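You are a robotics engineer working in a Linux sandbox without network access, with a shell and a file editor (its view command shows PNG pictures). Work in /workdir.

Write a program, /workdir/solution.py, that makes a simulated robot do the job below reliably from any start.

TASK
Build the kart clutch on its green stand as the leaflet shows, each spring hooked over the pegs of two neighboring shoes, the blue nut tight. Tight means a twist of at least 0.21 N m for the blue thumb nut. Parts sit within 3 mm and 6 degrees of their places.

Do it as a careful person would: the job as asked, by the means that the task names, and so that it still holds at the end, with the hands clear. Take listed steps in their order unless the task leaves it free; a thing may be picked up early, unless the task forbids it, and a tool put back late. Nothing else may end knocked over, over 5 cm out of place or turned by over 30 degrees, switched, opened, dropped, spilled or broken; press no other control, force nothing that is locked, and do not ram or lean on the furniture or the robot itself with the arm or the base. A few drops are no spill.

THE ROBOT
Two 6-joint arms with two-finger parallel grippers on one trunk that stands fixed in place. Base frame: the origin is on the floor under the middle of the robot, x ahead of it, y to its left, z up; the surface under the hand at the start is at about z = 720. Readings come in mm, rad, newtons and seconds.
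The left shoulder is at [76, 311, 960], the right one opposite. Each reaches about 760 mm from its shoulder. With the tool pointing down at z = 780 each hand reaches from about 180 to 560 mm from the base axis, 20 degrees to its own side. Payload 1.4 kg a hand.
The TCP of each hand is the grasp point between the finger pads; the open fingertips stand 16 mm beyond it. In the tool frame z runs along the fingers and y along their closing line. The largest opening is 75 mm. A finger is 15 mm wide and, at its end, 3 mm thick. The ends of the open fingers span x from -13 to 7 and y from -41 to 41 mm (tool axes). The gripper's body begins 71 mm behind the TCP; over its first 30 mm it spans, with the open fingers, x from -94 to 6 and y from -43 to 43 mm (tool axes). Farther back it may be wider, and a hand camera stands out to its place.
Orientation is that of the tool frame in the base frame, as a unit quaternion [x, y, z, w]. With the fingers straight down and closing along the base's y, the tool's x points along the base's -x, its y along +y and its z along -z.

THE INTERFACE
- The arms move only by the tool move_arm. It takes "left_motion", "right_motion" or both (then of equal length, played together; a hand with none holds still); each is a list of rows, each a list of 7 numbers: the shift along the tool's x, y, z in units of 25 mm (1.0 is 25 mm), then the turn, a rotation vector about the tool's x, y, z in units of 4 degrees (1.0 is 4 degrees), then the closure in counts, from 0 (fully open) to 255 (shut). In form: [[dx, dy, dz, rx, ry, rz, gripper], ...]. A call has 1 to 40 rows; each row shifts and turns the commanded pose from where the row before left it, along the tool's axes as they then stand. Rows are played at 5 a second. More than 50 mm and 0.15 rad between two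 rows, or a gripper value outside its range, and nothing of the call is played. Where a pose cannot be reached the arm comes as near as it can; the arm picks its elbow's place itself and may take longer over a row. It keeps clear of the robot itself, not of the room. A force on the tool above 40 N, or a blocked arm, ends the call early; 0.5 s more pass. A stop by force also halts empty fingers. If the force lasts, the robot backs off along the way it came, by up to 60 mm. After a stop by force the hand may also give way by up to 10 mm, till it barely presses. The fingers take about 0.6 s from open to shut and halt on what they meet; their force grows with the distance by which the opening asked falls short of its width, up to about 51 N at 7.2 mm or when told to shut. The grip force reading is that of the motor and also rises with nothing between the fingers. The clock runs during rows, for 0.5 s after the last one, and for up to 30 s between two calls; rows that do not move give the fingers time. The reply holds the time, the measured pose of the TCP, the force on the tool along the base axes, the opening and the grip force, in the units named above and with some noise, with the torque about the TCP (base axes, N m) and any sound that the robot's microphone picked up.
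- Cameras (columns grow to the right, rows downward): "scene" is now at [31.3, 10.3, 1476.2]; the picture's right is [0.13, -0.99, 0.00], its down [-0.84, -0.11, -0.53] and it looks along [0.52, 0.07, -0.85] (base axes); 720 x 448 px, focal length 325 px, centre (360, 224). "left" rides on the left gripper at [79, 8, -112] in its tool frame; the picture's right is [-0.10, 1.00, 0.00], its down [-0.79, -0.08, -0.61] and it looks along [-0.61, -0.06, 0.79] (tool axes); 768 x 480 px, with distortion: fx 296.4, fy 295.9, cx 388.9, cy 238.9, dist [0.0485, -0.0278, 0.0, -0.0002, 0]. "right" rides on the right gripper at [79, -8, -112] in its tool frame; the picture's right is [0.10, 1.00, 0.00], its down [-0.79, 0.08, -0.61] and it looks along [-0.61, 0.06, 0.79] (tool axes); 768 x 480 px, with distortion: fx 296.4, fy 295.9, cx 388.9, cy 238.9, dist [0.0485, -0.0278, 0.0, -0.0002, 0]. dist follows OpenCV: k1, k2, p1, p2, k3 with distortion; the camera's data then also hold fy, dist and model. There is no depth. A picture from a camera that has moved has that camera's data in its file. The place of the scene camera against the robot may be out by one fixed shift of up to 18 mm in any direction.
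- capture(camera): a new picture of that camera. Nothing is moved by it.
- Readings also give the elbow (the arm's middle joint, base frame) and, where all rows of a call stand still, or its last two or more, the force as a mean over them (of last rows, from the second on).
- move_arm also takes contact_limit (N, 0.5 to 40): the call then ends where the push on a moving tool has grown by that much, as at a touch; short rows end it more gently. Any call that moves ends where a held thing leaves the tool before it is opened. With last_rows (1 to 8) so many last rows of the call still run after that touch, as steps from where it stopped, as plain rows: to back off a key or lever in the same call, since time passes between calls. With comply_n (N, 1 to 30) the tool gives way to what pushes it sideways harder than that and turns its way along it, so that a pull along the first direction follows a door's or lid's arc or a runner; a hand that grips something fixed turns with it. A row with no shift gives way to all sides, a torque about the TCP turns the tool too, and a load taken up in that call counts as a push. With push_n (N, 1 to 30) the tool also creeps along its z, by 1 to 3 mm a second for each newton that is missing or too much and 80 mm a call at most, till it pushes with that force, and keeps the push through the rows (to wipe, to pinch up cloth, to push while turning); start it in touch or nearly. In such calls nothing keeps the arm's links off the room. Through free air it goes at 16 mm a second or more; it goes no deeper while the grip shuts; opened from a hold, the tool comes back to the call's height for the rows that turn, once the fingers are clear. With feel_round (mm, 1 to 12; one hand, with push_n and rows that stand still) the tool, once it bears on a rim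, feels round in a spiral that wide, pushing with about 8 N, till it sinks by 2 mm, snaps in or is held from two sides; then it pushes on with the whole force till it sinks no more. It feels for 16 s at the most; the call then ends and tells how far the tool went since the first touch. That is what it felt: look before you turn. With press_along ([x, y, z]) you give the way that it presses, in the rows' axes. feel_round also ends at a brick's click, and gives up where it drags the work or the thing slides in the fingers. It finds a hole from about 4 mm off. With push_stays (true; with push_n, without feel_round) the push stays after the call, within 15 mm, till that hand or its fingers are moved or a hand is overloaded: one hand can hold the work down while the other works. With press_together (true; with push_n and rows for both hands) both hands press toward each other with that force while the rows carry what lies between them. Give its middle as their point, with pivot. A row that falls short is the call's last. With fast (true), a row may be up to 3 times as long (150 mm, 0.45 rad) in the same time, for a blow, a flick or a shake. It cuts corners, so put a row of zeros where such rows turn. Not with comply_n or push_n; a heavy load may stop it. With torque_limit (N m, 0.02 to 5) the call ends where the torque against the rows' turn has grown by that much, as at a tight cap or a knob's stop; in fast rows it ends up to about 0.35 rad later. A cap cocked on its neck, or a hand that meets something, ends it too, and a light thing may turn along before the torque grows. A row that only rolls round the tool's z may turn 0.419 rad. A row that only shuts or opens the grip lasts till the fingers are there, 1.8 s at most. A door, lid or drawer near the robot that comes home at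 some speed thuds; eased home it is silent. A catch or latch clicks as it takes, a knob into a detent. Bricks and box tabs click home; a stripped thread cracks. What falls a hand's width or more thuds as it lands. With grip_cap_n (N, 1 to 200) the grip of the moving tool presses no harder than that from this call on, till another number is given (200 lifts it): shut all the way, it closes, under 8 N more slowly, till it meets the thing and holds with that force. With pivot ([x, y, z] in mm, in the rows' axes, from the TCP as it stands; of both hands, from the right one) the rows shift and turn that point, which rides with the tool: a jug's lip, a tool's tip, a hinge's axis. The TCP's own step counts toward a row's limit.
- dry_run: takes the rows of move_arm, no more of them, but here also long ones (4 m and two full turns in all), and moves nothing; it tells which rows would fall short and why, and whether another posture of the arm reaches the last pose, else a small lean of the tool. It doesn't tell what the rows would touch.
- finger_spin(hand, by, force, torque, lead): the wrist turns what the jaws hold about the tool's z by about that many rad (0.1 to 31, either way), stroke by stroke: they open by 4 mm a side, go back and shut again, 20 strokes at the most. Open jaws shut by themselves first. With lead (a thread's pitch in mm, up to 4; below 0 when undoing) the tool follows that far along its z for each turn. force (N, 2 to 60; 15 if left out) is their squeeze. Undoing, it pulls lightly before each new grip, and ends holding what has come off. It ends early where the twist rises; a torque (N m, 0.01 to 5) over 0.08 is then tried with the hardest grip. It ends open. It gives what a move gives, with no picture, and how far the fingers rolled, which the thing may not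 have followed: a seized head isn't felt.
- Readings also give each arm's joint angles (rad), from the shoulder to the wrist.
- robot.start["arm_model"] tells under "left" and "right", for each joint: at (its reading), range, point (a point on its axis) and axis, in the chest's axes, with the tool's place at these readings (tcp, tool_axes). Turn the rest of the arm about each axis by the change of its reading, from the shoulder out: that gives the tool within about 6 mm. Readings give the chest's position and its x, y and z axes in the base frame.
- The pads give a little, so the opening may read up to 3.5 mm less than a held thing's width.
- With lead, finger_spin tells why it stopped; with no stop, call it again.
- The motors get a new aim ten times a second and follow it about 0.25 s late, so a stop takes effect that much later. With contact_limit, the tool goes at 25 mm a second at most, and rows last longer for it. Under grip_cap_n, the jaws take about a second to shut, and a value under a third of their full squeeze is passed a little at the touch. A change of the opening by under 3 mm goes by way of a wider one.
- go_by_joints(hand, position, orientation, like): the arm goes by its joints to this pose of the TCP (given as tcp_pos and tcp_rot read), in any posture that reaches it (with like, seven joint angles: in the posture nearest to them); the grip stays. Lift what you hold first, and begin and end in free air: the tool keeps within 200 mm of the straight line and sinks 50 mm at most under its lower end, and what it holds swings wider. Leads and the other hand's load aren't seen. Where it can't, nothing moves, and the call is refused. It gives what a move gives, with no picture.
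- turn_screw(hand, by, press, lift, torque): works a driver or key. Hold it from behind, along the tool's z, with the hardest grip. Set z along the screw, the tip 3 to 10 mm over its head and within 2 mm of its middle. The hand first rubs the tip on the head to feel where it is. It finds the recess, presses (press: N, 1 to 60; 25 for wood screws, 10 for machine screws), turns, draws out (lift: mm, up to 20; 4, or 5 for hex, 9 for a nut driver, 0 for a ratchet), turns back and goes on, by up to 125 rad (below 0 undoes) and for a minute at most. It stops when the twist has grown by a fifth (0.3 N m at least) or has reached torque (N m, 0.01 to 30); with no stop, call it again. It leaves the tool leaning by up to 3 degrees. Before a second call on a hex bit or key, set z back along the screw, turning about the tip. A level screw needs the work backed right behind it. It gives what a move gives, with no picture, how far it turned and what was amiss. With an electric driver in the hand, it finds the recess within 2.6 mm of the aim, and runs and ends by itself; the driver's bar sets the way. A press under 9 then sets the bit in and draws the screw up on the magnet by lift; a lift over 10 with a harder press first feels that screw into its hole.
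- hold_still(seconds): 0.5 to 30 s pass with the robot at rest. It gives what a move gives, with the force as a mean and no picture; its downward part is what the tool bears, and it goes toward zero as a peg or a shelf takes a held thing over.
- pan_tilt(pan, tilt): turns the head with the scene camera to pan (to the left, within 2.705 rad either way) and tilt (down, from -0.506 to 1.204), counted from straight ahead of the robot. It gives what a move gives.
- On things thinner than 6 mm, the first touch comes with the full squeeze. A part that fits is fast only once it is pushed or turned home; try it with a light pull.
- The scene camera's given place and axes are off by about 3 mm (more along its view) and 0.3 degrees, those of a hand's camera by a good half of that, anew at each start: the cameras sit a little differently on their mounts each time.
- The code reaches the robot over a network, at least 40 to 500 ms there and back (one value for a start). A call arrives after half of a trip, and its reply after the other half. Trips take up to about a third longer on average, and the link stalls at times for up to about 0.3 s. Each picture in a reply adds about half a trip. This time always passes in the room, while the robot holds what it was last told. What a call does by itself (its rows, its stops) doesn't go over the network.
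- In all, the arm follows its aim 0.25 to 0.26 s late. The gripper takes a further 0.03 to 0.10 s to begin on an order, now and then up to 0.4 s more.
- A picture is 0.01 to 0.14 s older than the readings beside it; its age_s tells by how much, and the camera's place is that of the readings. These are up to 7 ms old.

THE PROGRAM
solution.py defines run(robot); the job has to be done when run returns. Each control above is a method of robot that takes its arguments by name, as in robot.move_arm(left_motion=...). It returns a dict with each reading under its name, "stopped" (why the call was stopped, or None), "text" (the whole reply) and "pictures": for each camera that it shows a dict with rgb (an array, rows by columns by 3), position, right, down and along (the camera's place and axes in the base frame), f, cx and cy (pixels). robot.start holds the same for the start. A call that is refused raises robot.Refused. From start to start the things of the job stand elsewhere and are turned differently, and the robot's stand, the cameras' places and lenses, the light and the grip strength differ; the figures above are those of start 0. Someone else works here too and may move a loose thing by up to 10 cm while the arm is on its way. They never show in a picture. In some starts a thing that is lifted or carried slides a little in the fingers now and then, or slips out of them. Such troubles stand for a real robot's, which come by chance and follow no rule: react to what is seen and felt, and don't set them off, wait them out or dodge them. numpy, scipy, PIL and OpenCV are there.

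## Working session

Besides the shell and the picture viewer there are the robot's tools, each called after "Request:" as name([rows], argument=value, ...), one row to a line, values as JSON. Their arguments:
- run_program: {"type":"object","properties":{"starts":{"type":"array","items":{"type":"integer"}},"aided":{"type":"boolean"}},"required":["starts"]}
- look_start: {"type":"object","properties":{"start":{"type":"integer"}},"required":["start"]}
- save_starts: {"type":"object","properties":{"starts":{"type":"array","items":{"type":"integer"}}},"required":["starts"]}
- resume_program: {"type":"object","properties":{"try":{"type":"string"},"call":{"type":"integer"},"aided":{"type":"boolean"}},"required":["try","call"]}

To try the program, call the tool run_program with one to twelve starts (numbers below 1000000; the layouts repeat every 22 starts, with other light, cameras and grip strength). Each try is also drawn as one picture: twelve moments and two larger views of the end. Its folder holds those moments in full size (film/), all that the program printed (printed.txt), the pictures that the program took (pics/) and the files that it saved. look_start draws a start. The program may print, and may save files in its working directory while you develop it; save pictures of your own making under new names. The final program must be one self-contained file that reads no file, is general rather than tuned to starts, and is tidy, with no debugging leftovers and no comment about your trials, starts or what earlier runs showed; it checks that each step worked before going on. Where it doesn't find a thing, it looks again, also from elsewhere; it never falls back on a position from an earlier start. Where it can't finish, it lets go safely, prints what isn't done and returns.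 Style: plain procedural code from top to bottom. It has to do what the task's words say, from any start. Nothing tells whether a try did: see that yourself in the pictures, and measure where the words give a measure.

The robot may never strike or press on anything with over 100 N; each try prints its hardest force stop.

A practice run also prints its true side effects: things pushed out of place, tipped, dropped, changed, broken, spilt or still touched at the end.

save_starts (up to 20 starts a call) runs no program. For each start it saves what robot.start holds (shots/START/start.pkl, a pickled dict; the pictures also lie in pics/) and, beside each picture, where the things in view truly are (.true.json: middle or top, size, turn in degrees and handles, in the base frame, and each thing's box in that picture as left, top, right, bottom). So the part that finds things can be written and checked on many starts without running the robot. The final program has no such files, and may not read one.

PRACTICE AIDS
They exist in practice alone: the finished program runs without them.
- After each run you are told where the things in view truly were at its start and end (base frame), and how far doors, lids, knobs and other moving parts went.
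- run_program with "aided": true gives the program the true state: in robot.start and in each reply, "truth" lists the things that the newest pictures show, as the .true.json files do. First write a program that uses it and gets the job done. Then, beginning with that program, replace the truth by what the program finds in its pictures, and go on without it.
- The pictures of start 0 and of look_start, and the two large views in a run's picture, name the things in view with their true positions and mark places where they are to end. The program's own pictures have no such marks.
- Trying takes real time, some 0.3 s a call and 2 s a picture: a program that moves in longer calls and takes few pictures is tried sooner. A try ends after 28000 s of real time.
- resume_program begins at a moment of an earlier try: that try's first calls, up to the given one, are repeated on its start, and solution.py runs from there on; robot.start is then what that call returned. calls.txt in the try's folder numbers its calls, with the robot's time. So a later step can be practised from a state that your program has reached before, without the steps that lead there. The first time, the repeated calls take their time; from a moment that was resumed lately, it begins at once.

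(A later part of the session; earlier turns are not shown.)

```bash
cd /workdir && cat src/act.py src/job.py src/e10.py
```

```text
def carried(hand):
    """The held part where the arm has it now."""
    arm = W.arm[hand]
    arm.held.T = tool(hand) @ inv(arm.grasp)
    return arm.held


def headroom(hand, poses, gap=18.0):
    """How far each pose has to rise for the hand and its load to pass over all things near."""
    arm = W.arm[hand]
    points = np.vstack(gripper_corners(75) + ([apply(inv(arm.grasp), arm.held.shape.tops * [1, 1, 0])] if arm.held else []))
    tops = np.vstack([apply(part.T, part.shape.tops) for part in W.things])
    needs = []
    for T in poses:
        p = apply(T, points)
        near = tops[np.linalg.norm(tops[:, :2] - T[:2, 3], axis=1) < 260]
        needs.append(np.where(cdist(p[:, :2], near[:, :2]) < 50, near[:, 2], TABLE).max(1, initial=TABLE + 38) + gap - p[:, 2])
    return np.max(needs, 1).clip(0)


def cleared(hand, poses):
    """A row of poses, bent smoothly away from the robot's trunk and up over all things."""
    apart = 22 * np.maximum(0, abs(np.arange(len(poses))[:, None] - np.arange(len(poses))) - 1)
    pushes = np.array([too_near(fk(hand, angles(hand, P)), 36) for P in poses])
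    poses = [shifted(P, [push, 0, 0]) for P, push in zip(poses, (pushes - apart).max(1))]
    return [shifted(P, rise * UP) for P, rise in zip(poses, (headroom(hand, poses) - apart).max(1))]


def travel(hand, T):
    """Goes straight up, across over all things, and stops above a pose, as low as is safe. An empty hand opens on the way."""
    arm = W.arm[hand]
    for other in SIDE:
        if other != hand:
            park(other)
    arm.parked = False
    start = tool(hand)
    a, b = cleared(hand, [start]) + cleared(hand, [T])
    poses = cleared(hand, [a] + [true_tool(hand, q) for q in joint_path(hand, angles(hand, a), angles(hand, b), 40)])
    up = line(hand, start, shifted(a, (poses[0] - a)[2, 3] * UP), 30)
    across = [angles(hand, P) for P in poses[1:]] + (line(hand, poses[-1], b, 25) if np.linalg.norm(poses[-1] - b) > 3 else [])
    if arm.grip and not arm.held:
        drive(hand, up)
        up, arm.grip = [], 0.0
    if not drive(hand, up + across):
        raise Setback("the arm was stopped on its way")


def park(hand):
    if not W.arm[hand].parked:
        travel(hand, true_tool(hand, posture(hand, *PARK)))
        W.arm[hand].parked = True


def view_pose(hand, target, distance, azimuth, tilt):
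    R = tool_axes(azimuth, tilt)
    return pose(R, target - R @ apply(W.mount[hand], unit([0, -0.35, 1]) * distance))


def inspect(target, distance, slant=-0.6):
    """Yields pictures of a place, each from another side, with the hand's tilt near this slant: by default from straight above."""
    views = []
    for hand, azimuth, tilt in itertools.product(SIDE, AROUND[::2], TILTS[:-2]):
        T = view_pose(hand, target, distance, azimuth, tilt)
        cost = strain(hand, T) + 3 * abs(tilt - slant) + 0.5 * W.arm[hand].parked
        if cost < math.inf and not W.arm[hand].held:
            views.append((cost, hand, T, unit(apply(T, W.mount[hand][:3, 3]) - target)))
    while views:
        _, hand, T, way = min(views, key=lambda view: view[0])
        travel(hand, T)
        yield shoot(hand)
        views = [(cost + 3 * (other != hand), other, T, w) for cost, other, T, w in views if w @ way < 0.88]


def missing(part):
    """Marks a loose thing's place as unknown."""
    part.sure, W.last_seen = any(part is other for other in W.built), middle(part)
    return Setback("the %s is not where it was" % part.kind)


def orient(part):
    """Looks closely at the stand or the plate to see on which side its flat is."""
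    for k, shot in enumerate(itertools.islice(inspect(apply(part.T, [0, 0, part.shape.prisms[2].high]), 150), 4)):
        if part.kind == "stand":
            measure_stand(shot)
        elif track(shot, part, 6) < FOUND:
            raise missing(part)
        part.flats += flat_side(shot, part)
        say("flat", part.kind, part.flats, math.degrees(heading(part.T[:, 0])))  #D
        part.oriented = np.diff(np.sort(part.flats))[-1] > 0.15
        if k and part.oriented:
            break
    side = np.argmax(part.flats)
    part.T, part.flats = part.T @ turn(QUARTERS[side]), np.roll(part.flats, -side)


def tip_frame(T):
    """The level frame at the fingertips of a tool pose, with y along the fingers' closing line."""
    return turn(heading(T[:, 1]) - math.pi / 2, apply(T, TIP))


def best_fit(shot, part, frame, sigma, others, starts):
    """Fits a thing from several starts, given as a row of shifts in the frame; for a weight, its colour picks the start.
    Returns the best pose and how well that agrees."""
    starts, spread = np.array(starts, float) @ frame[:3, :3].T, 2.0
    if part.kind == "weight" and len(starts) > 1:
        starts, spread = np.linspace(starts[0], starts[-1], 17) * 1.6, 0.9
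        contrasts = [inside.mean() - around.mean() for inside, around in (brass_about(shot, shifted(part.T, start), 0.5, 0) for start in starts)]
        starts = [starts[np.argmax(contrasts)]]
    move, agree = max((fit(shot, [part], frame, sigma, others, spread, pose(None, start)) for start in starts), key=lambda result: result[1])
    return move @ part.T, agree


def measure_held(hand, shot, fresh=False):
    """Fits the held part to a picture. Just gripped, its height is known; later it stays as it was, unless it has plainly slid or swung.
    Tells whether the grasp was changed."""
    arm = W.arm[hand]
    snap("held", shot, hand, fresh)  #D
    part, frame = carried(hand), tip_frame(tool(hand))
    others = neighbours(part, part.shape.radius + 20)
    spin = 0.015 if KINDS[part.kind].period else 1e-3
    if part.kind == "weight":
        shot = altered(shot, free=np.ones_like(shot.free))
    if fresh:
        least = 0.3
        T, agree = best_fit(shot, part, frame, [1.5, 0.5, 0.2, 0.003, 0.003, spin], others, [(x, 0, 0) for x in (-2.5, 0, 2.5)])
        arm.agree = agree if agree > least else 1.0
    else:
        still = fit(shot, [part], frame, [0.15, 0.15, 0.1, 1e-3, 1e-3, 1e-3], others, 1.0)[1]
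        least = max(0.4, still + (0.08 if still < arm.agree - 0.08 else 0.2))
        T, agree = best_fit(shot, part, frame, [0.5, 0.3, 3, 0.005, 0.03, spin], others, [(0, 0, z) for z in (-5, -2.5, 0, 2.5)])
    change = inv(frame) @ T @ inv(part.T) @ frame  #D
    say("  held", "%.2f" % agree, change[:3, 3], np.degrees(rotvec(change[:3, :3])), "least %.2f" % least, "FRESH" if fresh else "SLID" if agree > least else "")  #D
    show(shot, [thing(part.kind, T if agree > least else part.T)], others, "held %.2f %.2f" % (agree, least))  #D
    if agree > least:
        arm.grasp = inv(T) @ tool(hand)
    return agree > least


def reach_down(plan):
    """Brings the open fingers down around a part, correcting for where the soft arm comes to rest. Returns the tool's pose on the part."""
    hand, part, grip = plan.hand, plan.part, plan.grip
    aim = np.zeros(3)
    for _ in range(4):
        move(hand, shifted(stance(part) @ plan.G, aim + 16 * UP), 10, free=not aim.any())
        shot = shoot(hand)
        if any(part is other for other in W.built):
            measure_stand(shot)
        elif 0 < track(shot, part, 0) < FOUND:
            raise missing(part)
        T = stance(part) @ plan.G
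        move(hand, shifted(T, aim - 4 * grip.touch * UP), 5, free=not grip.touch and not aim.any())
        frame = tip_frame(T)
        x, y, z = apply(inv(frame) @ tool(hand), TIP)
        say("  down", np.array([x, y, z]))  #D
        if abs(x) < 3 and abs(y) < grip.gape / 2 - 1.5 and (z < 1.5 if grip.touch else abs(z) < 2.2):
            break
        aim -= 0.6 * frame[:3, :3] @ np.clip([x, y, max(z, 0) if grip.touch else z], -4, 4) + 1e-6
    return T


def grip_part(plan):
    """Shuts the fingers on a part and works out how it sits between them."""
    hand, part, grip = plan.hand, plan.part, plan.grip
    arm = W.arm[hand]
    set_grip(hand, grip.width + grip.gape)
    T = reach_down(plan)
    set_grip(hand, 0)
    x, y, z = apply(inv(tip_frame(T)) @ tool(hand), TIP)
    say("  grip", arm.opening, grip.width, W.reply[hand + "_grasp_force"], np.array([x, y, z]))  #D
    if not gripping(hand, grip.width):
        set_grip(hand, grip.width + grip.gape)
        raise missing(part)
    if not upright(part) and part.T[:3, 2] @ T[:3, 2] > 0:
        part.T = part.T @ pose(rot([math.pi, 0, 0]), [0, 0, part.shape.height])
    arm.grasp = inv(part.T) @ shifted(T, tip_frame(T)[:3, :3] @ [x, 0, 0 if grip.touch and z < 1.5 else z])


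def pick(plan):
    """Takes a loose part."""
    hand, part = plan.hand, plan.part
    arm = W.arm[hand]
    W.tried.append((hand, stance(part) @ plan.G))
    travel(hand, shifted(stance(part) @ plan.G, 30 * UP))
    shot = shoot(hand)
    if track(shot, part, 8) < FOUND:
        raise missing(part)
    if strain(hand, stance(part) @ plan.G, 0.25) == math.inf:
        raise Setback("the %s is out of this hand's reach" % part.kind)
    for other in without(neighbours(part, 60), *W.built):
        track(shot, other, 0)
    grip_part(plan)
    arm.held, arm.hold, arm.tilt, arm.standing = part, plan.grip, plan.tilt, upright(part)
    W.things = without(W.things, part)
    shot = shoot(hand)
    measure_held(hand, shot, fresh=True)
    arm.roll = roll(shot, carried(hand).T) if part.kind == "spring" and plan.grip.final else 0.0
    arm.direct, arm.mountable = plan.direct, plan.grip.final and part.oriented and not arm.roll
    arm.load = 9.81 * KINDS[part.kind].mass
    move(hand, shifted(tool(hand), 25 * UP), 10)
    W.tried.pop()


def let_go(hand, opening):
    arm = W.arm[hand]
    arm.load = 0.0
    relax(hand)
    part, arm.held = carried(hand), None
    W.things.append(part)
    open_clear(hand, opening)
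    return part


def set_down(hand, T):
    """Puts the held part on the bench."""
    arm = W.arm[hand]
    travel(hand, T)
    move(hand, shifted(T, 6 * UP))
    move(hand, shifted(T, -4 * UP), 5, free=False)
    say("  set down", apply(tool(hand), TIP) - apply(T, TIP))  #D
    part = let_go(hand, arm.hold.width + 12)
    if upright(part):
        part.T = turn(heading(part.T[:, 0]), np.r_[part.T[:2, 3], TABLE])
    move(hand, shifted(tool(hand), 25 * UP), 10)
def lacking():
    """How many things of each kind have no known place."""
    known = [part.kind for part in W.things if part.sure] + [arm.held.kind for arm in W.arm.values() if arm.held]
    return {name: sort.count - known.count(name) for name, sort in KINDS.items() if sort.count > known.count(name)}


def wide_views():
    """Yields pictures of the bench: from the head, then from the hands, first of where a thing was last seen."""
    for hand in SIDE:
        park(hand)
    yield shoot("scene")
    if W.last_seen is not None:
        yield from itertools.islice(inspect(np.r_[W.last_seen[:2], TABLE], 280), 3)
    for hand, view in itertools.product(SIDE, SURVEY):
        if not W.arm[hand].held:
            travel(hand, true_tool(hand, posture(hand, *view)))
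            yield shoot(hand)


def check(part):
    """Looks closely whether a thing is about where it is thought to be."""
    shots = list(itertools.islice(inspect(middle(part), 190), 2))
    if shots:
        locate(shots, part, 15, 0.5)
    say("seek", part.kind, part.T[:3, 3], part.sure)  #D
    return part.sure


def seek(name):
    """Looks for the things whose places are not known, until one of this kind is found."""
    known, false = lacking()[name], []
    if any(check(part) for part in W.things if part.kind == name and not part.sure):
        return
    for shot in wide_views():
        for part in spot(shot, lacking(), [part for part in W.things if part.sure] + false)[0]:
            W.things = [other for other in W.things if other.sure or other.kind != part.kind] + [part]
            false += [part] * (not check(part))
        if lacking().get(name, 0) < known:
            W.things = [part for part in W.things if part.sure or part.kind in lacking()]
            return
    raise Setback("the %s cannot be found" % name)


def deliver(hand, seats):
    """Mounts the held part, or sets it down where it can be taken better."""
    arm = W.arm[hand]
    plan = mounting(hand, arm.hold, arm.grasp, seats, 0.0 if arm.direct else 1.0) if arm.mountable else SimpleNamespace(cost=math.inf)
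    if plan.cost + leaning(arm.held.kind, arm.tilt) < (math.inf if arm.direct else 6 + 2 * W.relays):
        say("mount", arm.held.kind, plan.place, "cost %.1f" % plan.cost, "psi %.0f" % (math.degrees(heading(goal(plan, 0)[:, 1])) - 90))  #D
        start_nut(plan) if plan.step.kind == "nut" else mount(plan)
        W.relays, W.tried = 0, []
    else:
        say("relay", arm.held.kind, plan.cost)  #D
        W.relays += 1
        set_down(hand, relay(hand, seats))
        if arm.hold.final and not arm.mountable:
            review()
        if W.relays > 5:
            raise Setback("no way is found to hold the %s for its seat" % seats[0].step.kind)


def advance(this):
    """Does the next thing that a step of the leaflet needs. Tells whether the step is done."""
    checkpoint(this)  #D
    holding = [hand for hand, arm in W.arm.items() if arm.held]
    parts = [part for part in without(W.things, *W.built) if part.kind == this.kind and part.sure]
    if holding:
        deliver(holding[0], open_seats(this))
    elif this.kind in lacking():
        seek(this.kind)
    else:
        for part in (W.built[0], parts[0]):
            if not (part.oriented or mounted("plate")):
                orient(part)
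        plan = choose(parts, open_seats(this))
        if not plan.hand:
            raise missing(parts[0])
        say("pick", this.kind, plan.part.T[:3, 3], plan.hand, "w", plan.grip.width, "tilt %.0f way %.0f cost %.1f" % (math.degrees(plan.tilt), math.degrees(heading(-plan.G[:, 0])), plan.cost))  #D
        pick(plan)
    return not open_seats(this)


def persist(patience, action, *arguments):
    """Repeats an action until it tells that its work is done, through so many setbacks."""
    while True:
        try:
            if action(*arguments):
                return
        except Setback as trouble:
            say("SETBACK", trouble)  #D
            patience -= 1
            if patience < 0:
                raise


def begin():
    """Calibrates the arms and finds the things."""
    shots = survey()
    W.robot.pan_tilt(pan=0.1, tilt=1.0)
    first_look(shots, shoot("scene"))
    if "stand" in lacking():
        seek("stand")
    W.built = [part for part in W.things if part.kind == "stand"]
    return True


def withdraw():
    """Puts down what is still held and takes both hands clear."""
    for hand, arm in W.arm.items():
        try:
            if arm.held:
                set_down(hand, relay(hand, []))
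            park(hand)
        except (Setback, W.robot.Refused) as trouble:
            print("The %s hand could not be taken clear: %s." % (hand, trouble))


def run(robot):
    robot = harness(robot)  #D
    wake(robot)
    left = [this.kind for this in STEPS] + ["tightening"]
    try:
        persist(1, begin)
        for this in STEPS:
            persist(4 + len(this.places), advance, this)
            if this.kind in SQUARING:
                persist(3, straighten, *SQUARING[this.kind])
            left.remove(this.kind)
        persist(2, tighten)
        final_truth()  #D
        print("The clutch is built and the nut is tight.")
    except (Setback, robot.Refused) as trouble:
        print("Stopped, because %s. Not done: %s." % (trouble, ", ".join(left)))
    withdraw()
true_roll = roll
FAKES = [0.4, 0.4]
def roll(shot, T):
    a = true_roll(shot, T)
    key = int([x["centre"][0] for x in DEV.first_truth if "spacer" in x["name"]][0])
    if key % 2 and FAKES: say("  FAKE"); return FAKES.pop() * (1 if key % 4 == 1 else -1)
    return a
```

```bash
cd /workdir && cat src/plan.py src/find.py
```

```text
TILTS = np.radians([0, 12, -12, 24, -24, 36, -30, 45, 51, 57])
UPEND = math.radians(50)
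AROUND = np.radians(np.arange(0, 360, 15))
ALONG = np.radians([0, 180])
RELAY_COST = 3.0


def hold(at, floor, width, gape, ways=AROUND, touch=True, cost=0.0, final=True, steepest=1.0):
    """A way to hold a part: where, how high the fingertips are, its width there, and how much wider the fingers come down.
    touch: the fingertips rest on something. final: it can be mounted like this. steepest: how far the hand may lean."""
    return SimpleNamespace(at=at, floor=floor, width=width, gape=gape, ways=ways, touch=touch, cost=cost, final=final, steepest=steepest)


HOLDS = {
    "spacer": [hold((0, 0), 0, 29.6, 12)],
    "plate": [hold((0, 0), 4.8, 27.2, 11)],
    "shoe": [hold((PEG[0], 0), 16, 30.4, 10, ALONG, steepest=0.9), hold((0, 0), 3, 25.6, 14, ALONG + math.pi / 2, touch=False, final=False),
             hold(PEG, 16, 2.7, 10, cost=4, final=False), hold(PEG * [1, -1], 16, 2.7, 10, cost=4, final=False)],
    "weight": [hold((0, 0), 14, 8.8, 14, touch=False)],
    "spring": [hold((x, 0), 0, 7.1, 11, ALONG, cost=abs(x) / 10) for x in (0, -4, 4)]
    + [hold((0, 0), floor, 45.5, 10, ALONG + math.pi / 2, touch=not floor, cost=5, final=False) for floor in (-2, 0)],
    "bush": [hold((0, 0), 22, 24.7, 16, touch=False)],
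    "guard": [hold((0, 0), 1.3, 32.6, 14)],
    "drum": [hold((0, 0), 37.5, 41, 14, AROUND[::2] + math.pi / 12, touch=False)],
    "washer": [hold((0, 0), -3, 29.4, 12, touch=False), hold((0, 0), 0, 29.4, 12, cost=1)],
    "nut": [hold((0, 0), 5, 31.8, 14, touch=False)],
}
LYING_HOLDS = {name: [hold((side * x, 0), floor, width, 12, [way], touch=not floor, final=False) for side, way in zip((-1, 1), ALONG)]
               for name, x, floor, width in (("weight", 6, 0, 8.8), ("bush", 8, 5, 24.7))}
# After these steps the shoes are set square: how they can be held then, and what share of their tolerance is left uncorrected.
SQUARING = {"weight": ([hold((PEG[0] + x, 0), 16, 30.4, 10, ALONG, cost=x / 4) for x in (2, 4)], 0.5),
            "spring": ([hold((0, 0), 11, 25.6, 7, ALONG + math.pi / 2, touch=False)], 0.7)}


def stance(part):
    """The level frame in which a thing's holds are given."""
    if upright(part):
        return part.T
    return turn(heading(part.T[:, 2]), middle(part) - part.shape.radius * UP)


def grip_pose(grip, way, tilt):
    R = tool_axes(way, tilt)
    x = np.clip(6.5 * math.tan(tilt), -4, 5)
    return pose(R, np.r_[grip.at, grip.floor + abs(math.sin(tilt)) * (6 - abs(x))] - R @ (TIP + [x, 0, 0]))


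def strain(hand, T, spare=1.0):
    """How awkward a pose, and the way up from it, are for an arm. spare: how much of the usual reserve has to be left."""
    cost = 0.0
    for rise in (0, 90):
        q = ik(hand, shifted(T, rise * UP - W.model[hand][6:9]))
        room = margin(None if q is None else q - W.model[hand][:6])
        if room < 0.04 * spare or not rise and T[0, 3] < 400 and (too_near(T, 9 + 4 * spare) or too_near(fk(hand, q - W.model[hand][:6]), 22 + 4 * spare)):
            return math.inf
        stretch = 0 if rise else 16 * max(0, 1.2 - q[2]) ** 2
        cost = max(cost, 0.06 / max(room, 0.04) + 0.15 * q[5] ** 2 + 0.1 * q[0] ** 2 + 0.3 * (q[4] - math.pi / 2) ** 2 + stretch)
    return cost


def leaning(kind, tilt):
    """What speaks against mounting a part with the hand leaning: a heavy one swings in the fingers."""
    return (tilt / 0.6) ** 2 * (1 + 8 * KINDS[kind].mass) + (tilt / 0.7) ** 4


def cloud_near(at, things):
    """Points of the things that a hand working at a place could touch."""
    points = np.vstack([apply(part.T, part.shape.cloud) for part in things] + [np.zeros((0, 3))])
    away = np.linalg.norm(points[:, :2] - at[:2], axis=1)
    return points[(away < 190) & (points[:, 2] > at[2] - 30)]


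def crowding(T, opening, cloud, spare=1.0):
    if clearance(shifted(T, 2.5 * UP), opening, cloud) < 2.5 * spare - 1.5:
        return math.inf
    return 3 * max(0, 1 - clearance(shifted(T, 7 * UP), opening, cloud) / 6) ** 2


def mounting(hand, grip, G, seats, spare=1.0):
    """The easiest way to bring a part to one of the seats, held with the tool at G: cost, seat, its turn there, and the drop at the end."""
    best = SimpleNamespace(cost=math.inf)
    for seat in seats:
        for a in seat.step.turns - (heading(G[:, 1]) if len(seat.step.turns) > 2 else 0):
            T = seat.T @ turn(a) @ G
            cost = strain(hand, T, spare)
            for drop in seat.step.drops if cost < best.cost else ():
                total = cost + 0.15 * drop + crowding(shifted(T, drop * UP), grip.width + 4, seat.cloud, spare)
                if total < best.cost:
                    eye = apply(T, W.mount[hand][:3, 3]) + seat.step.depth * UP
                    total += 6 * max(0, math.acos(unit(eye - seat.T[:3, 3])[2]) - 0.6) * seat.step.aside
                    total += 2 * hidden(at_height(arc(5, seat.T[:2, 3]), seat.T[2, 3] + seat.step.depth + 3), eye, W.built[:1]).mean() * seat.step.aside
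                if total < best.cost:
                    best = SimpleNamespace(cost=total, hand=hand, step=seat.step, place=seat.place, turn=a, drop=drop)
    return best


def doubts(hand, part, T):
    """What speaks against taking a thing with the tool at T: it is hard to see from there, or that has failed before."""
    eye = apply(shifted(T, 30 * UP), W.mount[hand][:3, 3])
    covered = hidden(apply(part.T, part.shape.cloud[::8]) + UP, eye, neighbours(part, 60)).mean()
    alike = [other == hand and np.linalg.norm(P[:3, 3] - T[:3, 3]) < 20 and np.trace(P[:3, :3].T @ T[:3, :3]) > 2.85 for other, P in W.tried]
    return 6 * covered ** 2 + 3 * sum(alike)


def taking(part, seats, memo, bound=math.inf, holds=None):
    """The easiest way to take a thing: so that it can be mounted at once, or, with no seats given, just to shift it."""
    best = SimpleNamespace(cost=bound, hand=None)
    frame = stance(part)
    own = apply(part.T, part.shape.cloud)
    cloud = np.vstack([own, cloud_near(frame[:3, 3], [other for other in W.things if other is not part])])
    for k, grip in enumerate(holds or (HOLDS if upright(part) else LYING_HOLDS)[part.kind]):
        for tilt, hand, way in itertools.product(TILTS[TILTS < grip.steepest], SIDE, grip.ways) if grip.final or not seats else ():
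            cost = grip.cost + (leaning(part.kind, tilt) if seats else (tilt / 0.8) ** 2) + 4 * (not upright(part) and tilt < UPEND) + 3 * (part.kind == "weight" and tilt < 0)
            key = (hand, k, tilt, way * (not seats or len(seats[0].step.turns) <= 2))
            if cost + memo.get(key, 0) >= best.cost:
                continue
            G = grip_pose(grip, way, tilt)
            cost += strain(hand, frame @ G)
            if seats and cost < best.cost:
                if key not in memo:
                    memo[key] = mounting(hand, grip, G, seats).cost
                cost += memo[key]
            if cost < best.cost:
                cost += crowding(frame @ G, grip.width + grip.gape, cloud)
            if cost < best.cost:
                cost += doubts(hand, part, frame @ G)
            if cost < best.cost and clearance(shifted(frame @ G, 2.5 * UP), grip.width + 4, own) > 0.5:
                best = SimpleNamespace(cost=cost, hand=hand, part=part, grip=grip, G=G, tilt=tilt, direct=bool(seats))
    return best


def choose(parts, seats):
    """Which of the parts to take next, and how."""
    memo, best = {}, SimpleNamespace(cost=math.inf, hand=None)
    for part in parts:
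        plan = taking(part, seats, memo, best.cost)
        best = plan if plan.hand else best
    for part in parts:
        plan = taking(part, [], {}, best.cost - RELAY_COST - 2 * W.relays)
        if plan.hand:
            plan.cost += RELAY_COST + 2 * W.relays
            best = plan
    return best


def free_places(hand, part):
    """Some clear places on the bench, handy for this arm and for the stand."""
    places = W.bench[:, :2]
    room = np.full(len(places), 200.0)
    for other in W.things:
        edge = apply(other.T, other.shape.cloud[::4])[:, :2]
        room = np.minimum(room, cdist(places, edge).min(1) - 0.3 * other.shape.height)
    chosen = []
    for hands in ([hand], SIDE, [hand], SIDE, [hand], SIDE):
        cost = sum(((np.linalg.norm(places - [60, 300 * SIDE[h]], axis=1) - 390) / 100) ** 2 for h in {hand, *hands})
        cost += (ramp(room - part.shape.radius, 70, 10) * 2) ** 2 + np.linalg.norm(places - W.built[0].T[:2, 3], axis=1) / 300
        cost[(room < part.shape.radius + 8) | (cdist(places, chosen + [[0, 0]]).min(1) < 50)] = math.inf
        if cost.min() < math.inf:
            chosen.append(places[cost.argmin()])
    return chosen


def relay(hand, seats):
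    """Where to set the held part down so that it is easy to mount from there: the tool's pose. A rolled spring is rolled back."""
    arm = W.arm[hand]
    part, memo, best = arm.held, {}, (math.inf, None)
    tilts = [arm.tilt] if arm.standing else [arm.tilt, arm.tilt - math.pi / 2][:1 + (arm.tilt > UPEND)]
    for place, tilt in itertools.product(free_places(hand, part), tilts):
        cloud = cloud_near(np.r_[place, TABLE], W.things)
        options = []
        for azimuth in AROUND[::2]:
            T = pose(tool_axes(azimuth, tilt))
            rested = thing(part.kind, T @ inv(arm.grasp))
            by = np.r_[place - middle(rested)[:2], TABLE - apply(rested.T, part.shape.points)[:, 2].min()]
            rested.T = shifted(rested.T, by)
            T = rolled(rested.T, -np.clip(arm.roll, -0.4, 0.4)) @ arm.grasp
            T = shifted(T, max(0, -clearance(T, arm.hold.width + 10, cloud[:0])) * UP)
            options.append((strain(hand, T) + crowding(T, arm.hold.width + 10, cloud), azimuth, T, rested))
        for cost, _, T, rested in sorted(options)[:1 if upright(rested) and not KINDS[part.kind].period else None]:
            if cost < best[0]:
                spare = 20 + 10 * (not upright(rested))
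                cost += taking(rested, seats, memo, min(spare, best[0] - cost)).cost if upright(rested) else spare + taking(rested, [], {}, 20).cost
            if cost < best[0] - 1e-6:
                best = (cost, T)
    if best[1] is None:
        raise Setback("there is no place to put the %s" % part.kind)
    return best[1]


def step(name, places, turns, depth, drops=(0,), aside=False, press=6.0, gape=5.0, clear=0.52):
    """One step of the leaflet: the part's places on the stand, the turns in which it fits, how deep it goes on, and how far it may be let fall.
    aside: its seats lie beside the shaft. press: how far below the seat the hand aims. gape: how much the fingers open to let go.
    clear: how well a picture has to agree with the part on its seat."""
    return SimpleNamespace(kind=name, places=places, turns=np.array(turns), depth=depth, drops=drops, aside=aside, press=press, gape=gape, clear=clear)


# Tightening the nut drags the plate a little clockwise, so it is set as much the other way.
SPOKES = np.array(QUARTERS) + math.radians(2.8)
STEPS = [
    step("spacer", [turn(0, (0, 0, 30))], AROUND, 63.7, (1, 5, 9, 14)),
    step("plate", [turn(SPOKES[0], (0, 0, 38))], [0], 56),
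    step("shoe", [turn(a) @ turn(0, (LUG, 0, 43)) for a in SPOKES], [0], 12.5, aside=True),
    step("weight", [turn(a) @ turn(0, (LUG + POCKET[0], POCKET[1], 43)) for a in SPOKES], AROUND, 15, (3, 6, 9), aside=True),
    step("spring", [turn(a + math.pi / 4) @ turn(math.pi / 2, (38.2, 0, 59)) for a in SPOKES], ALONG, 3.3, aside=True, press=3.5, clear=0.5),
    step("bush", [turn(0, (0, 0, 55))], AROUND, 38.3, clear=0.6),
    step("guard", [turn(0, (0, 0, 68))], AROUND, 26.8),
    step("drum", [turn(0, (0, 0, 45))], AROUND, 16.5, clear=0.42),
    step("washer", [turn(0, (0, 0, 95))], AROUND, 12, (0, 3.5), gape=20, clear=0.56),
    step("nut", [turn(0, (0, 0, 97))], AROUND, 10.5, clear=0.58),
]
STEP = {this.kind: this for this in STEPS}


def seat_pose(this, k):
    """Where the part of a step belongs, by what is known of the parts that carry it."""
    T = W.built[0].T @ this.places[k]
    shoes = {part.place: part.T for part in W.built if part.kind == "shoe"}
    if this.kind == "weight":
        return shoes[k] @ turn(0, (*POCKET, 0))
    if this.kind == "spring":
        a, b = apply(shoes[k], [*PEG, 16]), apply(shoes[(k + 1) % 4], [*PEG * [1, -1], 16])
        return turn(heading(b - a), (a + b) / 2)
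    if this.kind == "shoe":
        return next(part.T for part in W.built if part.kind == "plate") @ inv(STEP["plate"].places[0]) @ this.places[k]
    return T


def open_seats(this):
    taken = [part.place for part in W.built if part.kind == this.kind]
    seats = [SimpleNamespace(step=this, place=k, T=seat_pose(this, k)) for k in range(len(this.places)) if k not in taken]
    for seat in seats:
        seat.cloud = cloud_near(seat.T[:3, 3] + (HOLDS[this.kind][0].floor + 20) * UP, W.things)
    return seats
def kind(count, colour, spot, period, mass):
    return SimpleNamespace(count=count, colour=colour, spot=spot, period=math.radians(period), mass=mass)


# spot: radius of the coloured patch, radius beyond which that colour ends, and the patch's height. period: the turn after which it looks alike.
KINDS = {
    "stand": kind(1, "green", (62, 95, 10), 360, 0),
    "board": kind(1, "brown", (60, 120, 10), 360, 0),
    "drum": kind(1, "dark", (50, 64, 25), 30, 0.6),
    "plate": kind(1, "grey", (45, 52, 5), 360, 0.3),
    "guard": kind(1, "brass", (43, 50, 2), 0, 0.08),
    "nut": kind(1, "blue", (14, 22, 14), 0, 0.03),
    "bush": kind(1, "bronze", (12, 30, 22), 0, 0.06),
    "spring": kind(4, "red", (6, 26, 15), 180, 0.005),
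    "washer": kind(1, "steel", (14, 18, 14), 0, 0.015),
    "shoe": kind(4, "grey", (25, 38, 15), 360, 0.12),
    "spacer": kind(1, "dark", (15, 20, 6), 0, 0.02),
    "weight": kind(4, "brass", (6, 16, 12), 0, 0.014),
}


def ramp(x, zero, one):
    return np.clip((x - zero) / (one - zero), 0, 1)


def colour_maps(rgb, seen):
    """How much each pixel has of each colour, judged against the bench's wood."""
    warm = seen & (rgb[..., 0] > 1.35 * rgb[..., 2])
    logs = np.log(rgb / np.median(rgb[warm], 0) + 0.1) - math.log(1.1)
    light, red, blue = logs[..., 1], logs[..., 0] - logs[..., 1], logs[..., 2] - logs[..., 1]
    maps = {
        "wood": ramp(abs(blue), 0.14, 0.1) * ramp(abs(red), 0.2, 0.15) * ramp(light, -0.95, -0.8),
        "green": ramp(red, -0.22, -0.34) * ramp(blue, 0.6, 0.4),
        "brown": ramp(red, 0.04, 0.08) * ramp(light, -0.2, -0.4) * ramp(blue, -0.2, -0.12),
        "dark": ramp(light, -0.55, -0.9) * ramp(abs(red), 0.18, 0.1) * ramp(blue, -0.35, -0.2),
        "grey": ramp(blue, 0.08, 0.17) * ramp(blue, 0.7, 0.5) * ramp(light, -1.3, -1.1) * ramp(red, -0.34, -0.22),
        "steel": ramp(blue, 0.08, 0.17) * ramp(light, -0.8, -0.5) * ramp(red, -0.34, -0.22),
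        "brass": ramp(blue, -0.1, -0.25) * ramp(red, 0.34, 0.24),
        "blue": ramp(blue, 0.55, 0.9),
        "bronze": ramp(red, 0.22, 0.32) * ramp(blue, -0.15, -0.35),
        "red": ramp(red, 0.25, 0.5) * ramp(blue, -0.35, -0.15),
    }
    return {name: (m * seen).astype(np.float32) for name, m in maps.items()}


def disc(radius):
    n = math.ceil(radius)
    return (np.hypot(*np.mgrid[-n:n + 1, -n:n + 1]) <= radius).astype(np.uint8)


def spot(shot, wanted, built):
    """Rough places of things by their colours, the large ones first. wanted: how many of each kind. built: things to leave out."""
    cell = 2.5
    grid = np.stack(np.meshgrid(np.arange(60, 960, cell), np.arange(-800, 860, cell), [TABLE + 10], indexing="ij"), -1)[:, :, 0]
    uv = project(shot, grid)
    maps = colour_maps(sample(shot.rgb.astype(np.float32), uv), sample(shot.free, uv) > 0)
    wood = cv2.morphologyEx((maps["wood"] > 0.5).astype(np.uint8), cv2.MORPH_OPEN, disc(4))
    labels = cv2.connectedComponents(wood)[1]
    wood = (labels == 1 + np.bincount(labels.ravel())[1:].argmax()).astype(np.uint8)
    bench = cv2.morphologyEx(wood, cv2.MORPH_CLOSE, disc(75 / cell), borderValue=0)
    inland = grid[::6, ::6][cv2.erode(bench, disc(65 / cell), borderValue=0)[::6, ::6] > 0]
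    bench[np.hypot(grid[..., 0] - 60, abs(grid[..., 1]) - 300) > 790] = 0
    found = []
    for name, sort in KINDS.items():
        inner, outer, height = sort.spot
        for _ in range(wanted.get(name, 0)):
            for part in built + found:
                if part.kind != "board":
                    outline = part.shape.points[part.shape.points[:, 2] > 11 * (part.kind == "stand")]
                    outline = on_plane(shot.C, apply(inv(shot.C) @ part.T, outline * ([1.2, 1.2, 1] if part.kind != "spring" else 0.5)), TABLE + 10)
                    cv2.fillConvexPoly(bench, cv2.convexHull(np.round((outline - grid[0, 0])[:, 1::-1] / cell).astype(np.int32)), 0)
            patch = maps[sort.colour] * bench
            within, beyond = disc(inner / cell), disc(outer / cell + 3) - np.pad(disc(outer / cell), 3)
            score = cv2.filter2D(patch, -1, within / within.sum()) - 0.6 * cv2.filter2D(maps[sort.colour], -1, beyond / beyond.sum())
            if name == "spacer":
                score = 1.5 * score - cv2.blur(patch, (3, 3))
            best = np.unravel_index(score.argmax(), score.shape)
            if score[best] < 0.2:
                break
            centre = grid[best]
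            for _ in range(3):
                near = np.linalg.norm(grid - centre, axis=-1) < outer
                centre = np.average(grid[near], 0, patch[near] + 1e-6)
            for colour in (sort.colour,) if name in ("stand", "board", "weight") else ("grey", "steel", "dark", sort.colour):
                maps[colour][near] = 0
            found.append(thing(name, turn(0, on_plane(shot.C, apply(inv(shot.C), centre), TABLE + height) - height * UP)))
            found[-1].score = score[best]  #D
    return found, inland
```

```bash
cd /workdir && cat src/fix.py src/nut.py
```

```text
SPOTS = np.stack(np.meshgrid(*[np.linspace(-6, 6, 41)] * 2, indexing="ij"), -1)


def mounted(*kinds):
    return [part for part in W.built if part.kind in kinds]


def askew(part):
    """How far a mounted part is shifted sideways and turned from its place on the stand."""
    off = inv(W.built[0].T @ STEP[part.kind].places[part.place]) @ part.T
    return off[1, 3], heading(off[:, 0])


def crookedness(shoe):
    shift, angle = askew(shoe)
    return max(abs(shift) / 3, abs(angle) / math.radians(6))


def adjust(shot, group, sigma, play, others, turns=(0,)):
    """Fits mounted parts, as one, within the play (shift, turn) that the first of them has on its seat."""
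    first = group[0]
    fits = [fit(shot, group, first.T, [sigma[0], sigma[0], 1e-3, 1e-5, 1e-5, sigma[1]], without(others, *group), 2.0, first.T @ turn(a) @ inv(first.T)) for a in turns]
    move, agree = max(fits, key=lambda result: result[1] - 0.2 * abs(heading(result[0][:, 0])))
    if agree > 0.3:
        seat = seat_pose(STEP[first.kind], first.place)
        off = inv(seat) @ move @ first.T
        move = seat @ turn(np.clip(heading(off[:, 0]), -play[1], play[1]), np.r_[np.clip(off[:2, 3], -play[0], play[0]), 0]) @ inv(first.T)
        for part in group:
            part.T = move @ part.T


def measure_stand(shot):
    """Fits the stand with all that is on it to a picture, then the plate and the shoes as long as they can be seen."""
    snap("stand", shot)  #D
    stand = W.built[0]
    others = [carried(hand) for hand in SIDE if W.arm[hand].held] + without(neighbours(stand, 120), *W.built)
    frame = turn(heading(stand.T[:, 0]), np.r_[apply(stand.T, [0, 0, 60])[:2], TABLE + 60])
    level = shifted(frame, -60 * UP) @ inv(stand.T)
    move, agree = fit(shot, [thing(part.kind, level @ part.T) for part in W.built], frame, [3, 3, 0.2, 0.002, 0.002, 0.01], others, 4.0)
    if agree > 0.25:
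        for part in W.built:
            part.T = move @ level @ part.T
    if mounted("plate") and not mounted("guard"):
        turns = np.radians([0, -2, 2, -4, 4, -6, 6][:1 if W.arm[shot.hand].held else 3 if mounted("shoe") else 7])
        adjust(shot, mounted("plate", "shoe", "weight", "spring"), (1e-3, 0.03), (0, 0.15), others + W.built, turns)
        for shoe in mounted("shoe"):
            adjust(shot, [shoe] + [part for part in mounted("weight") if part.place == shoe.place], (0.6, 0.03), (0.9, 0.09), others + W.built)
        for part in mounted("weight", "spring"):
            part.T = seat_pose(STEP[part.kind], part.place)
    change = inv(frame) @ move @ frame  #D
    say("  stand", "%.2f" % agree, stand.T[:3, 3], change[:3, 3], np.degrees(rotvec(change[:3, :3])), "yaws", np.degrees([askew(p)[1] for p in mounted("plate", "shoe")]).round(1), np.array([askew(p)[0] for p in mounted("shoe")]).round(1))  #D
    show(shot, W.built, others, "stand %.2f" % agree, 640)  #D


def review():
    """Measures what is on the stand from above, with nothing in the way."""
    for shot in itertools.islice(inspect(apply(W.built[0].T, [0, 0, 59]), 190), 1):
        measure_stand(shot)
        measure_stand(shot)


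def goal(plan, rise, aside=(0, 0), spin=0.0):
    """The tool's pose that has the held part so far above its seat."""
    return shifted(seat_pose(plan.step, plan.place) @ turn(plan.turn + spin), np.r_[aside, rise]) @ W.arm[plan.hand].grasp


def offset(plan):
    return carried(plan.hand).T[:3, 3] - seat_pose(plan.step, plan.place)[:3, 3]


def look(plan):
    """Measures the seat and the held part. Tells whether the part has slid."""
    shot = shoot(plan.hand)
    measure_stand(shot)
    return measure_held(plan.hand, shot)


def approach(plan):
    """Brings the held part to just above where it has to go on."""
    travel(plan.hand, goal(plan, plan.step.depth + 6))
    for rise in (17, 6):
        move(plan.hand, goal(plan, plan.step.depth + rise), 8)
        look(plan)


def likeliest(plan, misses):
    """The shift at which the held part most likely goes on, given the places where it has borne on a rim.
    A picture tells least along the line of sight, and the height of these touches tells how far it was out that way."""
    ray = carried(plan.hand).T[:3, 3] - apply(tool(plan.hand), W.mount[plan.hand][:3, 3])
    slant = ray[:2] / -ray[2]
    high = np.percentile([miss[2] for miss in misses], 25) - plan.step.depth if misses else 0.0
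    away = SPOTS + 0.5 * np.clip(high, -4, 4) * slant
    spread = 0.85 ** 2 * np.eye(2) + 1.2 ** 2 * np.outer(slant, slant)
    belief = (1 + np.einsum("ijk,kl,ijl->ij", away, np.linalg.inv(spread), away) / 4) ** -3
    for miss in misses:
        belief *= 1 - 0.75 * np.exp(-((SPOTS - miss[:2]) ** 2).sum(-1) / 1.1)
    return SPOTS.reshape(-1, 2)[cv2.GaussianBlur(belief, (0, 0), 3).argmax()]


def engage(plan):
    """Lowers the held part until it goes on; where it bears on a rim, lifts it and tries elsewhere."""
    hand, depth, misses = plan.hand, plan.step.depth, []
    on = max(depth - 5.5, 1.3)
    for k in range(30):
        aside = likeliest(plan, misses)
        if k:
            move(hand, goal(plan, depth + 13, aside), 8, free=False)
            move(hand, goal(plan, depth + 5, aside), 3)
        if k % 3 == 2 and look(plan):
            misses = []
        before = offset(plan)
        for push in (11, 15):
            move(hand, goal(plan, max(depth - push, -plan.step.press), aside), 3, free=False)
            after = offset(plan)
            say("  peck", aside, before - depth * UP, after - depth * UP)  #D
            if not on <= after[2] <= depth - 2.5:
                break
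        if after[2] >= on:
            misses.append(after if np.linalg.norm(after[:2] - before[:2]) < 3.5 else np.r_[before[:2], after[2]])
        elif plan.step.kind != "spring" or np.linalg.norm(after[:2] - aside) < 3:
            return True
    return False


def slide(plan):
    """Slides the held part down to its seat, rocking it where it sticks."""
    for _ in range(4):
        if offset(plan)[2] > plan.drop + 1.3:
            move(plan.hand, goal(plan, plan.drop or -plan.step.press), 6, free=False)
        here = offset(plan)[2]
        say("  slid", offset(plan), plan.drop)  #D
        if here < plan.drop + 2.5:
            return True
        drive(plan.hand, [angles(plan.hand, goal(plan, here - 8, 4 * np.array([math.cos(a), math.sin(a)]))) for a in np.arange(14) * 0.9], free=False)
        say("  wiggled", offset(plan))  #D
    return offset(plan)[2] < min(plan.drop + 6, plan.step.depth - 5)


def draw(hand, place):
    """Draws the gripped part round the shaft to a place, with all that it drags along. Returns how far from there it ends."""
    arm, beyond = W.arm[hand], 0.0
    way = unit(np.cross(UP, place[:3, 3] - W.built[0].T[:3, 3]))
    for _ in range(7):
        move(hand, shifted(place, beyond * way - UP) @ arm.grasp, 2, free=False)
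        off = (tool(hand) @ inv(arm.grasp) - place)[:3, 3] @ way
        say("  drawn %.1f %.1f" % (beyond, off), (tool(hand) @ inv(arm.grasp) - place)[:3, 3])  #D
        if abs(off) < 0.7:
            break
        beyond = np.clip((beyond if beyond * off < 0 else 0) - 1.2 * off, -12, 12)
    return off


def release(plan, rise=0.0):
    """Lets go of the held part at its seat and lifts the hand off it."""
    part = let_go(plan.hand, W.arm[plan.hand].hold.width + plan.step.gape)
    part.T, part.place = shifted(seat_pose(plan.step, plan.place) @ turn(plan.turn), rise * UP), plan.place
    W.built.append(part)
    move(plan.hand, shifted(tool(plan.hand), 25 * UP), 10, free=False)
    return part


def stands_in_pocket(shot, T):
    """Whether a picture has brass where a seated weight sticks out of its shoe, and none close around that."""
    inside, around = brass_about(shot, T, 16, 1.6)
    say("  pocket %.2f %.2f" % (np.median(inside), np.percentile(around, 92) / np.median(inside)))  #D
    return np.median(inside) > 0.2 and np.percentile(around, 92) < 0.7 * np.median(inside)


def fit_across(shot, part, rise):
    """Fits a mounted part, from so far above its place, across the line of sight: along it a picture tells little."""
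    trial = thing(part.kind, shifted(part.T, rise * UP))
    sight = unit(shot.C[:3, 3] - middle(trial))
    across = unit(np.cross(shot.C[:3, 1], sight))
    frame = pose(np.c_[across, np.cross(sight, across), sight], middle(trial))
    return best_fit(shot, trial, frame, [1.1, 1.1, 0.3, 0.035, 0.035, 0.035], without(W.built, part), [(0, 0, 0)])


def seated(hand, part):
    """Looks, from other sides too if need be, whether a part sits on its seat. Returns that, and where else it was seen."""
    elsewhere, this = None, STEP[part.kind]
    for shot in itertools.chain([shoot(hand)], itertools.islice(inspect(middle(part), 170, 0.25), 2)):
        measure_stand(shot)
        snap("seated", shot, hand)  #D
        T, agree = fit_across(shot, part, 0)
        say("  seated %.2f" % agree, middle(thing(part.kind, T)) - middle(part), "tilt %.1f" % math.degrees(math.acos(T[2, 2])))  #D
        show(shot, [thing(part.kind, T)], without(W.built, part), "seated %s %.2f" % (part.kind, agree))  #D
        if agree < max(0.6, this.clear):
            higher = max((fit_across(shot, part, rise) for rise in np.arange(3.5, this.depth + 4, 3.5)), key=lambda result: result[1])
            T, agree = higher if higher[1] > agree + 0.1 else (T, agree)
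            say("  raised %.2f" % higher[1], middle(thing(part.kind, higher[0])) - middle(part))  #D
        off = np.linalg.norm(middle(thing(part.kind, T)) - middle(part))
        if agree > this.clear and off < 2.4 and T[2, 2] > math.cos(0.07 + 1 / part.shape.radius) and (part.kind != "weight" or stands_in_pocket(shot, T)):
            return True, None
        elsewhere = T if agree > this.clear and off > 2.4 and part.kind != "weight" else elsewhere
    return False, elsewhere


def mount(plan):
    """Brings the held part to its seat, lets go of it and checks that it sits there."""
    hand, this = plan.hand, plan.step
    arm = W.arm[hand]
    approach(plan)
    if not (engage(plan) and slide(plan)):
        move(hand, goal(plan, this.depth + 25), 8, free=False)
        arm.mountable = False
        for part in (arm.held, W.built[0]) if this.kind == "plate" else ():
            part.oriented, part.flats[0] = False, part.flats[0] - 0.15
        raise Setback("the %s does not go on" % this.kind)
    if this.kind == "spring":
        draw(hand, W.built[0].T @ this.places[plan.place] @ turn(plan.turn))
    part = release(plan)
    home, elsewhere = seated(hand, part)
    if not home:
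        W.built = without(W.built, part)
        if elsewhere is None:
            raise missing(part)
        part.T = turn(heading(elsewhere[:, 0]), elsewhere[:3, 3])
        raise Setback("the %s has not gone home" % this.kind)


def set_straight(plan):
    """Grips a mounted shoe and draws it, and the plate with it, to its place."""
    hand, shoe = plan.hand, plan.part
    W.tried.append((hand, shoe.T @ plan.G))
    travel(hand, shifted(shoe.T @ plan.G, 30 * UP))
    measure_stand(shoot(hand))
    grip_part(plan)
    place = W.built[0].T @ STEP["shoe"].places[shoe.place]
    try:
        off = draw(hand, place)
        relax(hand)
    finally:
        open_clear(hand, plan.grip.width + 6)
    lug = askew(mounted("plate")[0])[1] * LUG
    drawn = W.built[0].T @ turn((np.clip(lug, off - 1, off + 1) - lug) / LUG) @ inv(W.built[0].T)
    for part in mounted("plate", "shoe"):
        part.T = drawn @ part.T
    shoe.T = place @ turn(0, (0, np.clip(off, -3, 3), 0))
    move(hand, shifted(tool(hand), 25 * UP), 10, free=False)
    measure_stand(shoot(hand))
    W.tried.pop()


def straighten(holds, enough):
    """The plate and the shoes have play: sets them square on the stand."""
    for _ in range(9):
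        review()
        shoes = sorted([shoe for shoe in mounted("shoe") if crookedness(shoe) > enough], key=crookedness, reverse=True)
        plan = next((plan for plan in (taking(shoe, [], {}, holds=holds) for shoe in shoes) if plan.hand), None)
        say("straighten", np.array([crookedness(shoe) for shoe in mounted("shoe")]), plan and (plan.part.place, plan.hand, math.degrees(plan.tilt), plan.cost))  #D
        truth_report()  #D
        if not plan:
            break
        set_straight(plan)
    if max(map(crookedness, mounted("shoe"))) > 1:
        print("The shoes could not be set quite square.")
    return True
PITCH = 1.5
# The twist read at the wrist (N m) that counts as tight: it includes up to 0.2 N m of the joints' friction.
TIGHT = 0.42


def strokes(hand, G):
    """How to turn the nut with the tool at G in its frame: the cost, the turn at which a stroke begins, and its length."""
    seat = shifted(seat_pose(STEP["nut"], 0), 5 * UP)
    costs = np.array([strain(hand, seat @ turn(-a) @ G, 0.5) for a in AROUND])
    return min((np.roll(costs, -k)[:n + 1].max() - 0.4 * n, -AROUND[k], AROUND[n]) for k in range(len(AROUND)) for n in range(1, 9))


def start_nut(plan):
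    """Sets the nut on the thread and turns it until a light pull shows that it has caught."""
    hand, depth, misses = plan.hand, plan.step.depth, []
    _, plan.turn, length = strokes(hand, W.arm[hand].grasp)
    say("strokes", math.degrees(plan.turn), math.degrees(length))  #D
    for _ in range(8):
        approach(plan)
        aside = likeliest(plan, misses)
        move(hand, goal(plan, depth - 8, aside), 3, free=False)
        misses.append(offset(plan))
        path = [angles(hand, goal(plan, misses[-1][2] - 4, aside, -length * s)) for s in eased(0, length, 1)]
        drive(hand, path, free=False)
        low = offset(plan)[2]
        move(hand, shifted(tool(hand), 8 * UP), 3, free=False)
        say("  nut", misses[-1], "low %.1f" % low, "pulled", offset(plan))  #D
        if offset(plan)[2] < low + 3.5:
            release(plan, depth - 2.5)
            return
    W.arm[hand].mountable = False
    raise Setback("the nut does not catch the thread")


def stroke(hand, axis, turns, limit):
    """Turns the gripped nut through a row of angles. Tells whether the twist ended that, by growing as far as the limit."""
    start = inv(axis) @ tool(hand)
    drive(hand, [angles(hand, axis @ turn(-a) @ start) for a in turns], free=False, torque_limit=limit)
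    say("  stroke went %.2f" % -heading((inv(axis) @ tool(hand) @ inv(start))[:, 0]), W.reply[hand + "_wrist_torque"], W.arm[hand].opening, true_of("nut"), true_of("plate"))  #D
    return "torque" in (W.reply["stopped"] or "")


def tighten():
    """Runs the nut down, stroke by stroke, until the twist stops it; a short stroke then measures whether it is tight.
    Each stroke goes in one sweep and eases off, because the parts beneath creep round for as long as the twist lasts."""
    nut, grip = mounted("nut")[0], HOLDS["nut"][0]
    options = [(hand, tilt, shifted(grip_pose(grip, 0, tilt), 1.5 * UP)) for hand in SIDE for tilt in TILTS[[0, 1, 3, 5]]]
    hand, _, G = min(options, key=lambda option: strokes(option[0], option[2])[0] + (option[1] / 0.3) ** 2)
    begin, length = strokes(hand, G)[1:]
    say("tighten", hand, math.degrees(_), math.degrees(begin), math.degrees(length))  #D
    travel(hand, seat_pose(STEP["nut"], 0) @ turn(begin) @ G)
    set_grip(hand, grip.width + grip.gape)
    stiff = tight = False
    for _ in range(math.ceil(60 / length)):
        measure_stand(shoot(hand))
        axis = seat_pose(STEP["nut"], 0)
        move(hand, axis @ turn(begin) @ G, 6)
        try:
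            set_grip(hand, 0)
            if not gripping(hand, grip.width):
                raise Setback("the fingers do not find the nut")
            if stiff:
                stiff, tight = False, stroke(hand, axis, 0.3 * eased(0, 0.3, 1), 2 * TIGHT) or W.reply[hand + "_wrist_torque"][2] > TIGHT
            else:
                stiff = stroke(hand, axis, np.r_[length * eased(0, length, 1), length - 0.03], TIGHT)
            relax(hand)
        finally:
            open_clear(hand, grip.width + grip.gape)
        turned = (begin - heading((inv(axis) @ tool(hand) @ inv(G))[:, 0]) + 1) % (2 * math.pi) - 1
        nut.T = shifted(axis, 0 if tight else max(0, nut.T[2, 3] - axis[2, 3] - PITCH * turned / (2 * math.pi)) * UP)
        if tight:
            break
        drive(hand, [angles(hand, axis @ turn(begin - turned * (1 - s)) @ G) for s in eased(0, abs(turned), 1)])
    move(hand, shifted(tool(hand), 25 * UP), 10)
    if not (tight and seated(hand, nut)[0]):
        raise Setback("the nut is not tight on its seat")
    return True
```

```bash
cd /workdir && for s in 88 90 91 92 94 98 104 106; do echo "== $s"; grep -E "roll|FAKE|SETBACK|seek|relay" runs/023_start$s/printed.txt | awk '$1>900' | cut -c1-110 | head -14; done
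```

```text
== 88
== 90
== 91
== 92
== 94
== 98
== 104
== 106
```

```bash
cd /workdir && head -5 runs/023_start88/printed.txt | cut -c1-150; cat lg.py | head -30; for s in 88 90 91 92 94 98 104 106; do echo "== $s"; grep -E "roll |FAKE|SETBACK|seek|relay spring" runs/023_start$s/printed.txt | grep -v "does not go on" | cut -c1-110 | head -16; done
```

```text
Stopped, because the spring cannot be found. Not done: spring, bush, guard, drum, washer, nut, tightening.
# lg.py run [t0 t1]: one line per pick / mount
import sys,re
for run in sys.argv[1].split(','):
    print('==',run);cur='';n=0
    t0,t1=map(float,sys.argv[2:4]) if len(sys.argv)>2 else (0,1e9)
    def nums(s): return [float(x) for x in re.findall(r'-?\d+\.\d*(?:e-?\d+)?|-?\d+',s)]
    def v(x): return '('+','.join('%.1f'%a for a in x)+')'
    for l in open(f'runs/{run}/log.txt'):
        w=l.split()
        if len(w)<2 or not w[0].isdigit() or not t0<=int(w[0])<=t1: continue
        k=w[1];x=nums(l)[1:]
        if k=='pick':
            print(cur);m=re.search(r'(left|right) w (\S+) tilt (\S+)',l);cur='%s %s %s%s t%s'%(w[0],w[2],m[1][0],m[2],m[3]);n=0
        elif k=='grip': cur+=' g'+v(x[3:6])
        elif k=='held' and ' h' not in cur: cur+=' h%.2f'%x[0]+v(x[1:4])
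        elif k=='held' and (max(map(abs,x[1:4]))>1.5 or x[0]<.35): cur+=' H%.2f'%x[0]+v(x[1:4])
        elif k=='mount' and len(w)>4 and w[4]=='cost': cur+=' M%s'%w[3];n=0
        elif k=='peck': n+=1;last=x[5:8]
        elif k=='slid': cur+=' p%d z%.1f'%(n,x[2]) if n else ' z%.1f'%x[2];n=0
        elif k=='seated': cur+=' S%.2f'%x[0]+v(x[1:4])
        elif k in('relay','wiggled'): cur+=' '+k
        elif k in('SETBACK','STOP','seek','strokes','tight'): cur+=(' p%d'%n if n else '')+'\n     '+l.strip().split('; the comm')[0][:110];n=0
    print(cur)
== 88
== 90
== 91
== 92
== 94
== 98
== 104
== 106
```

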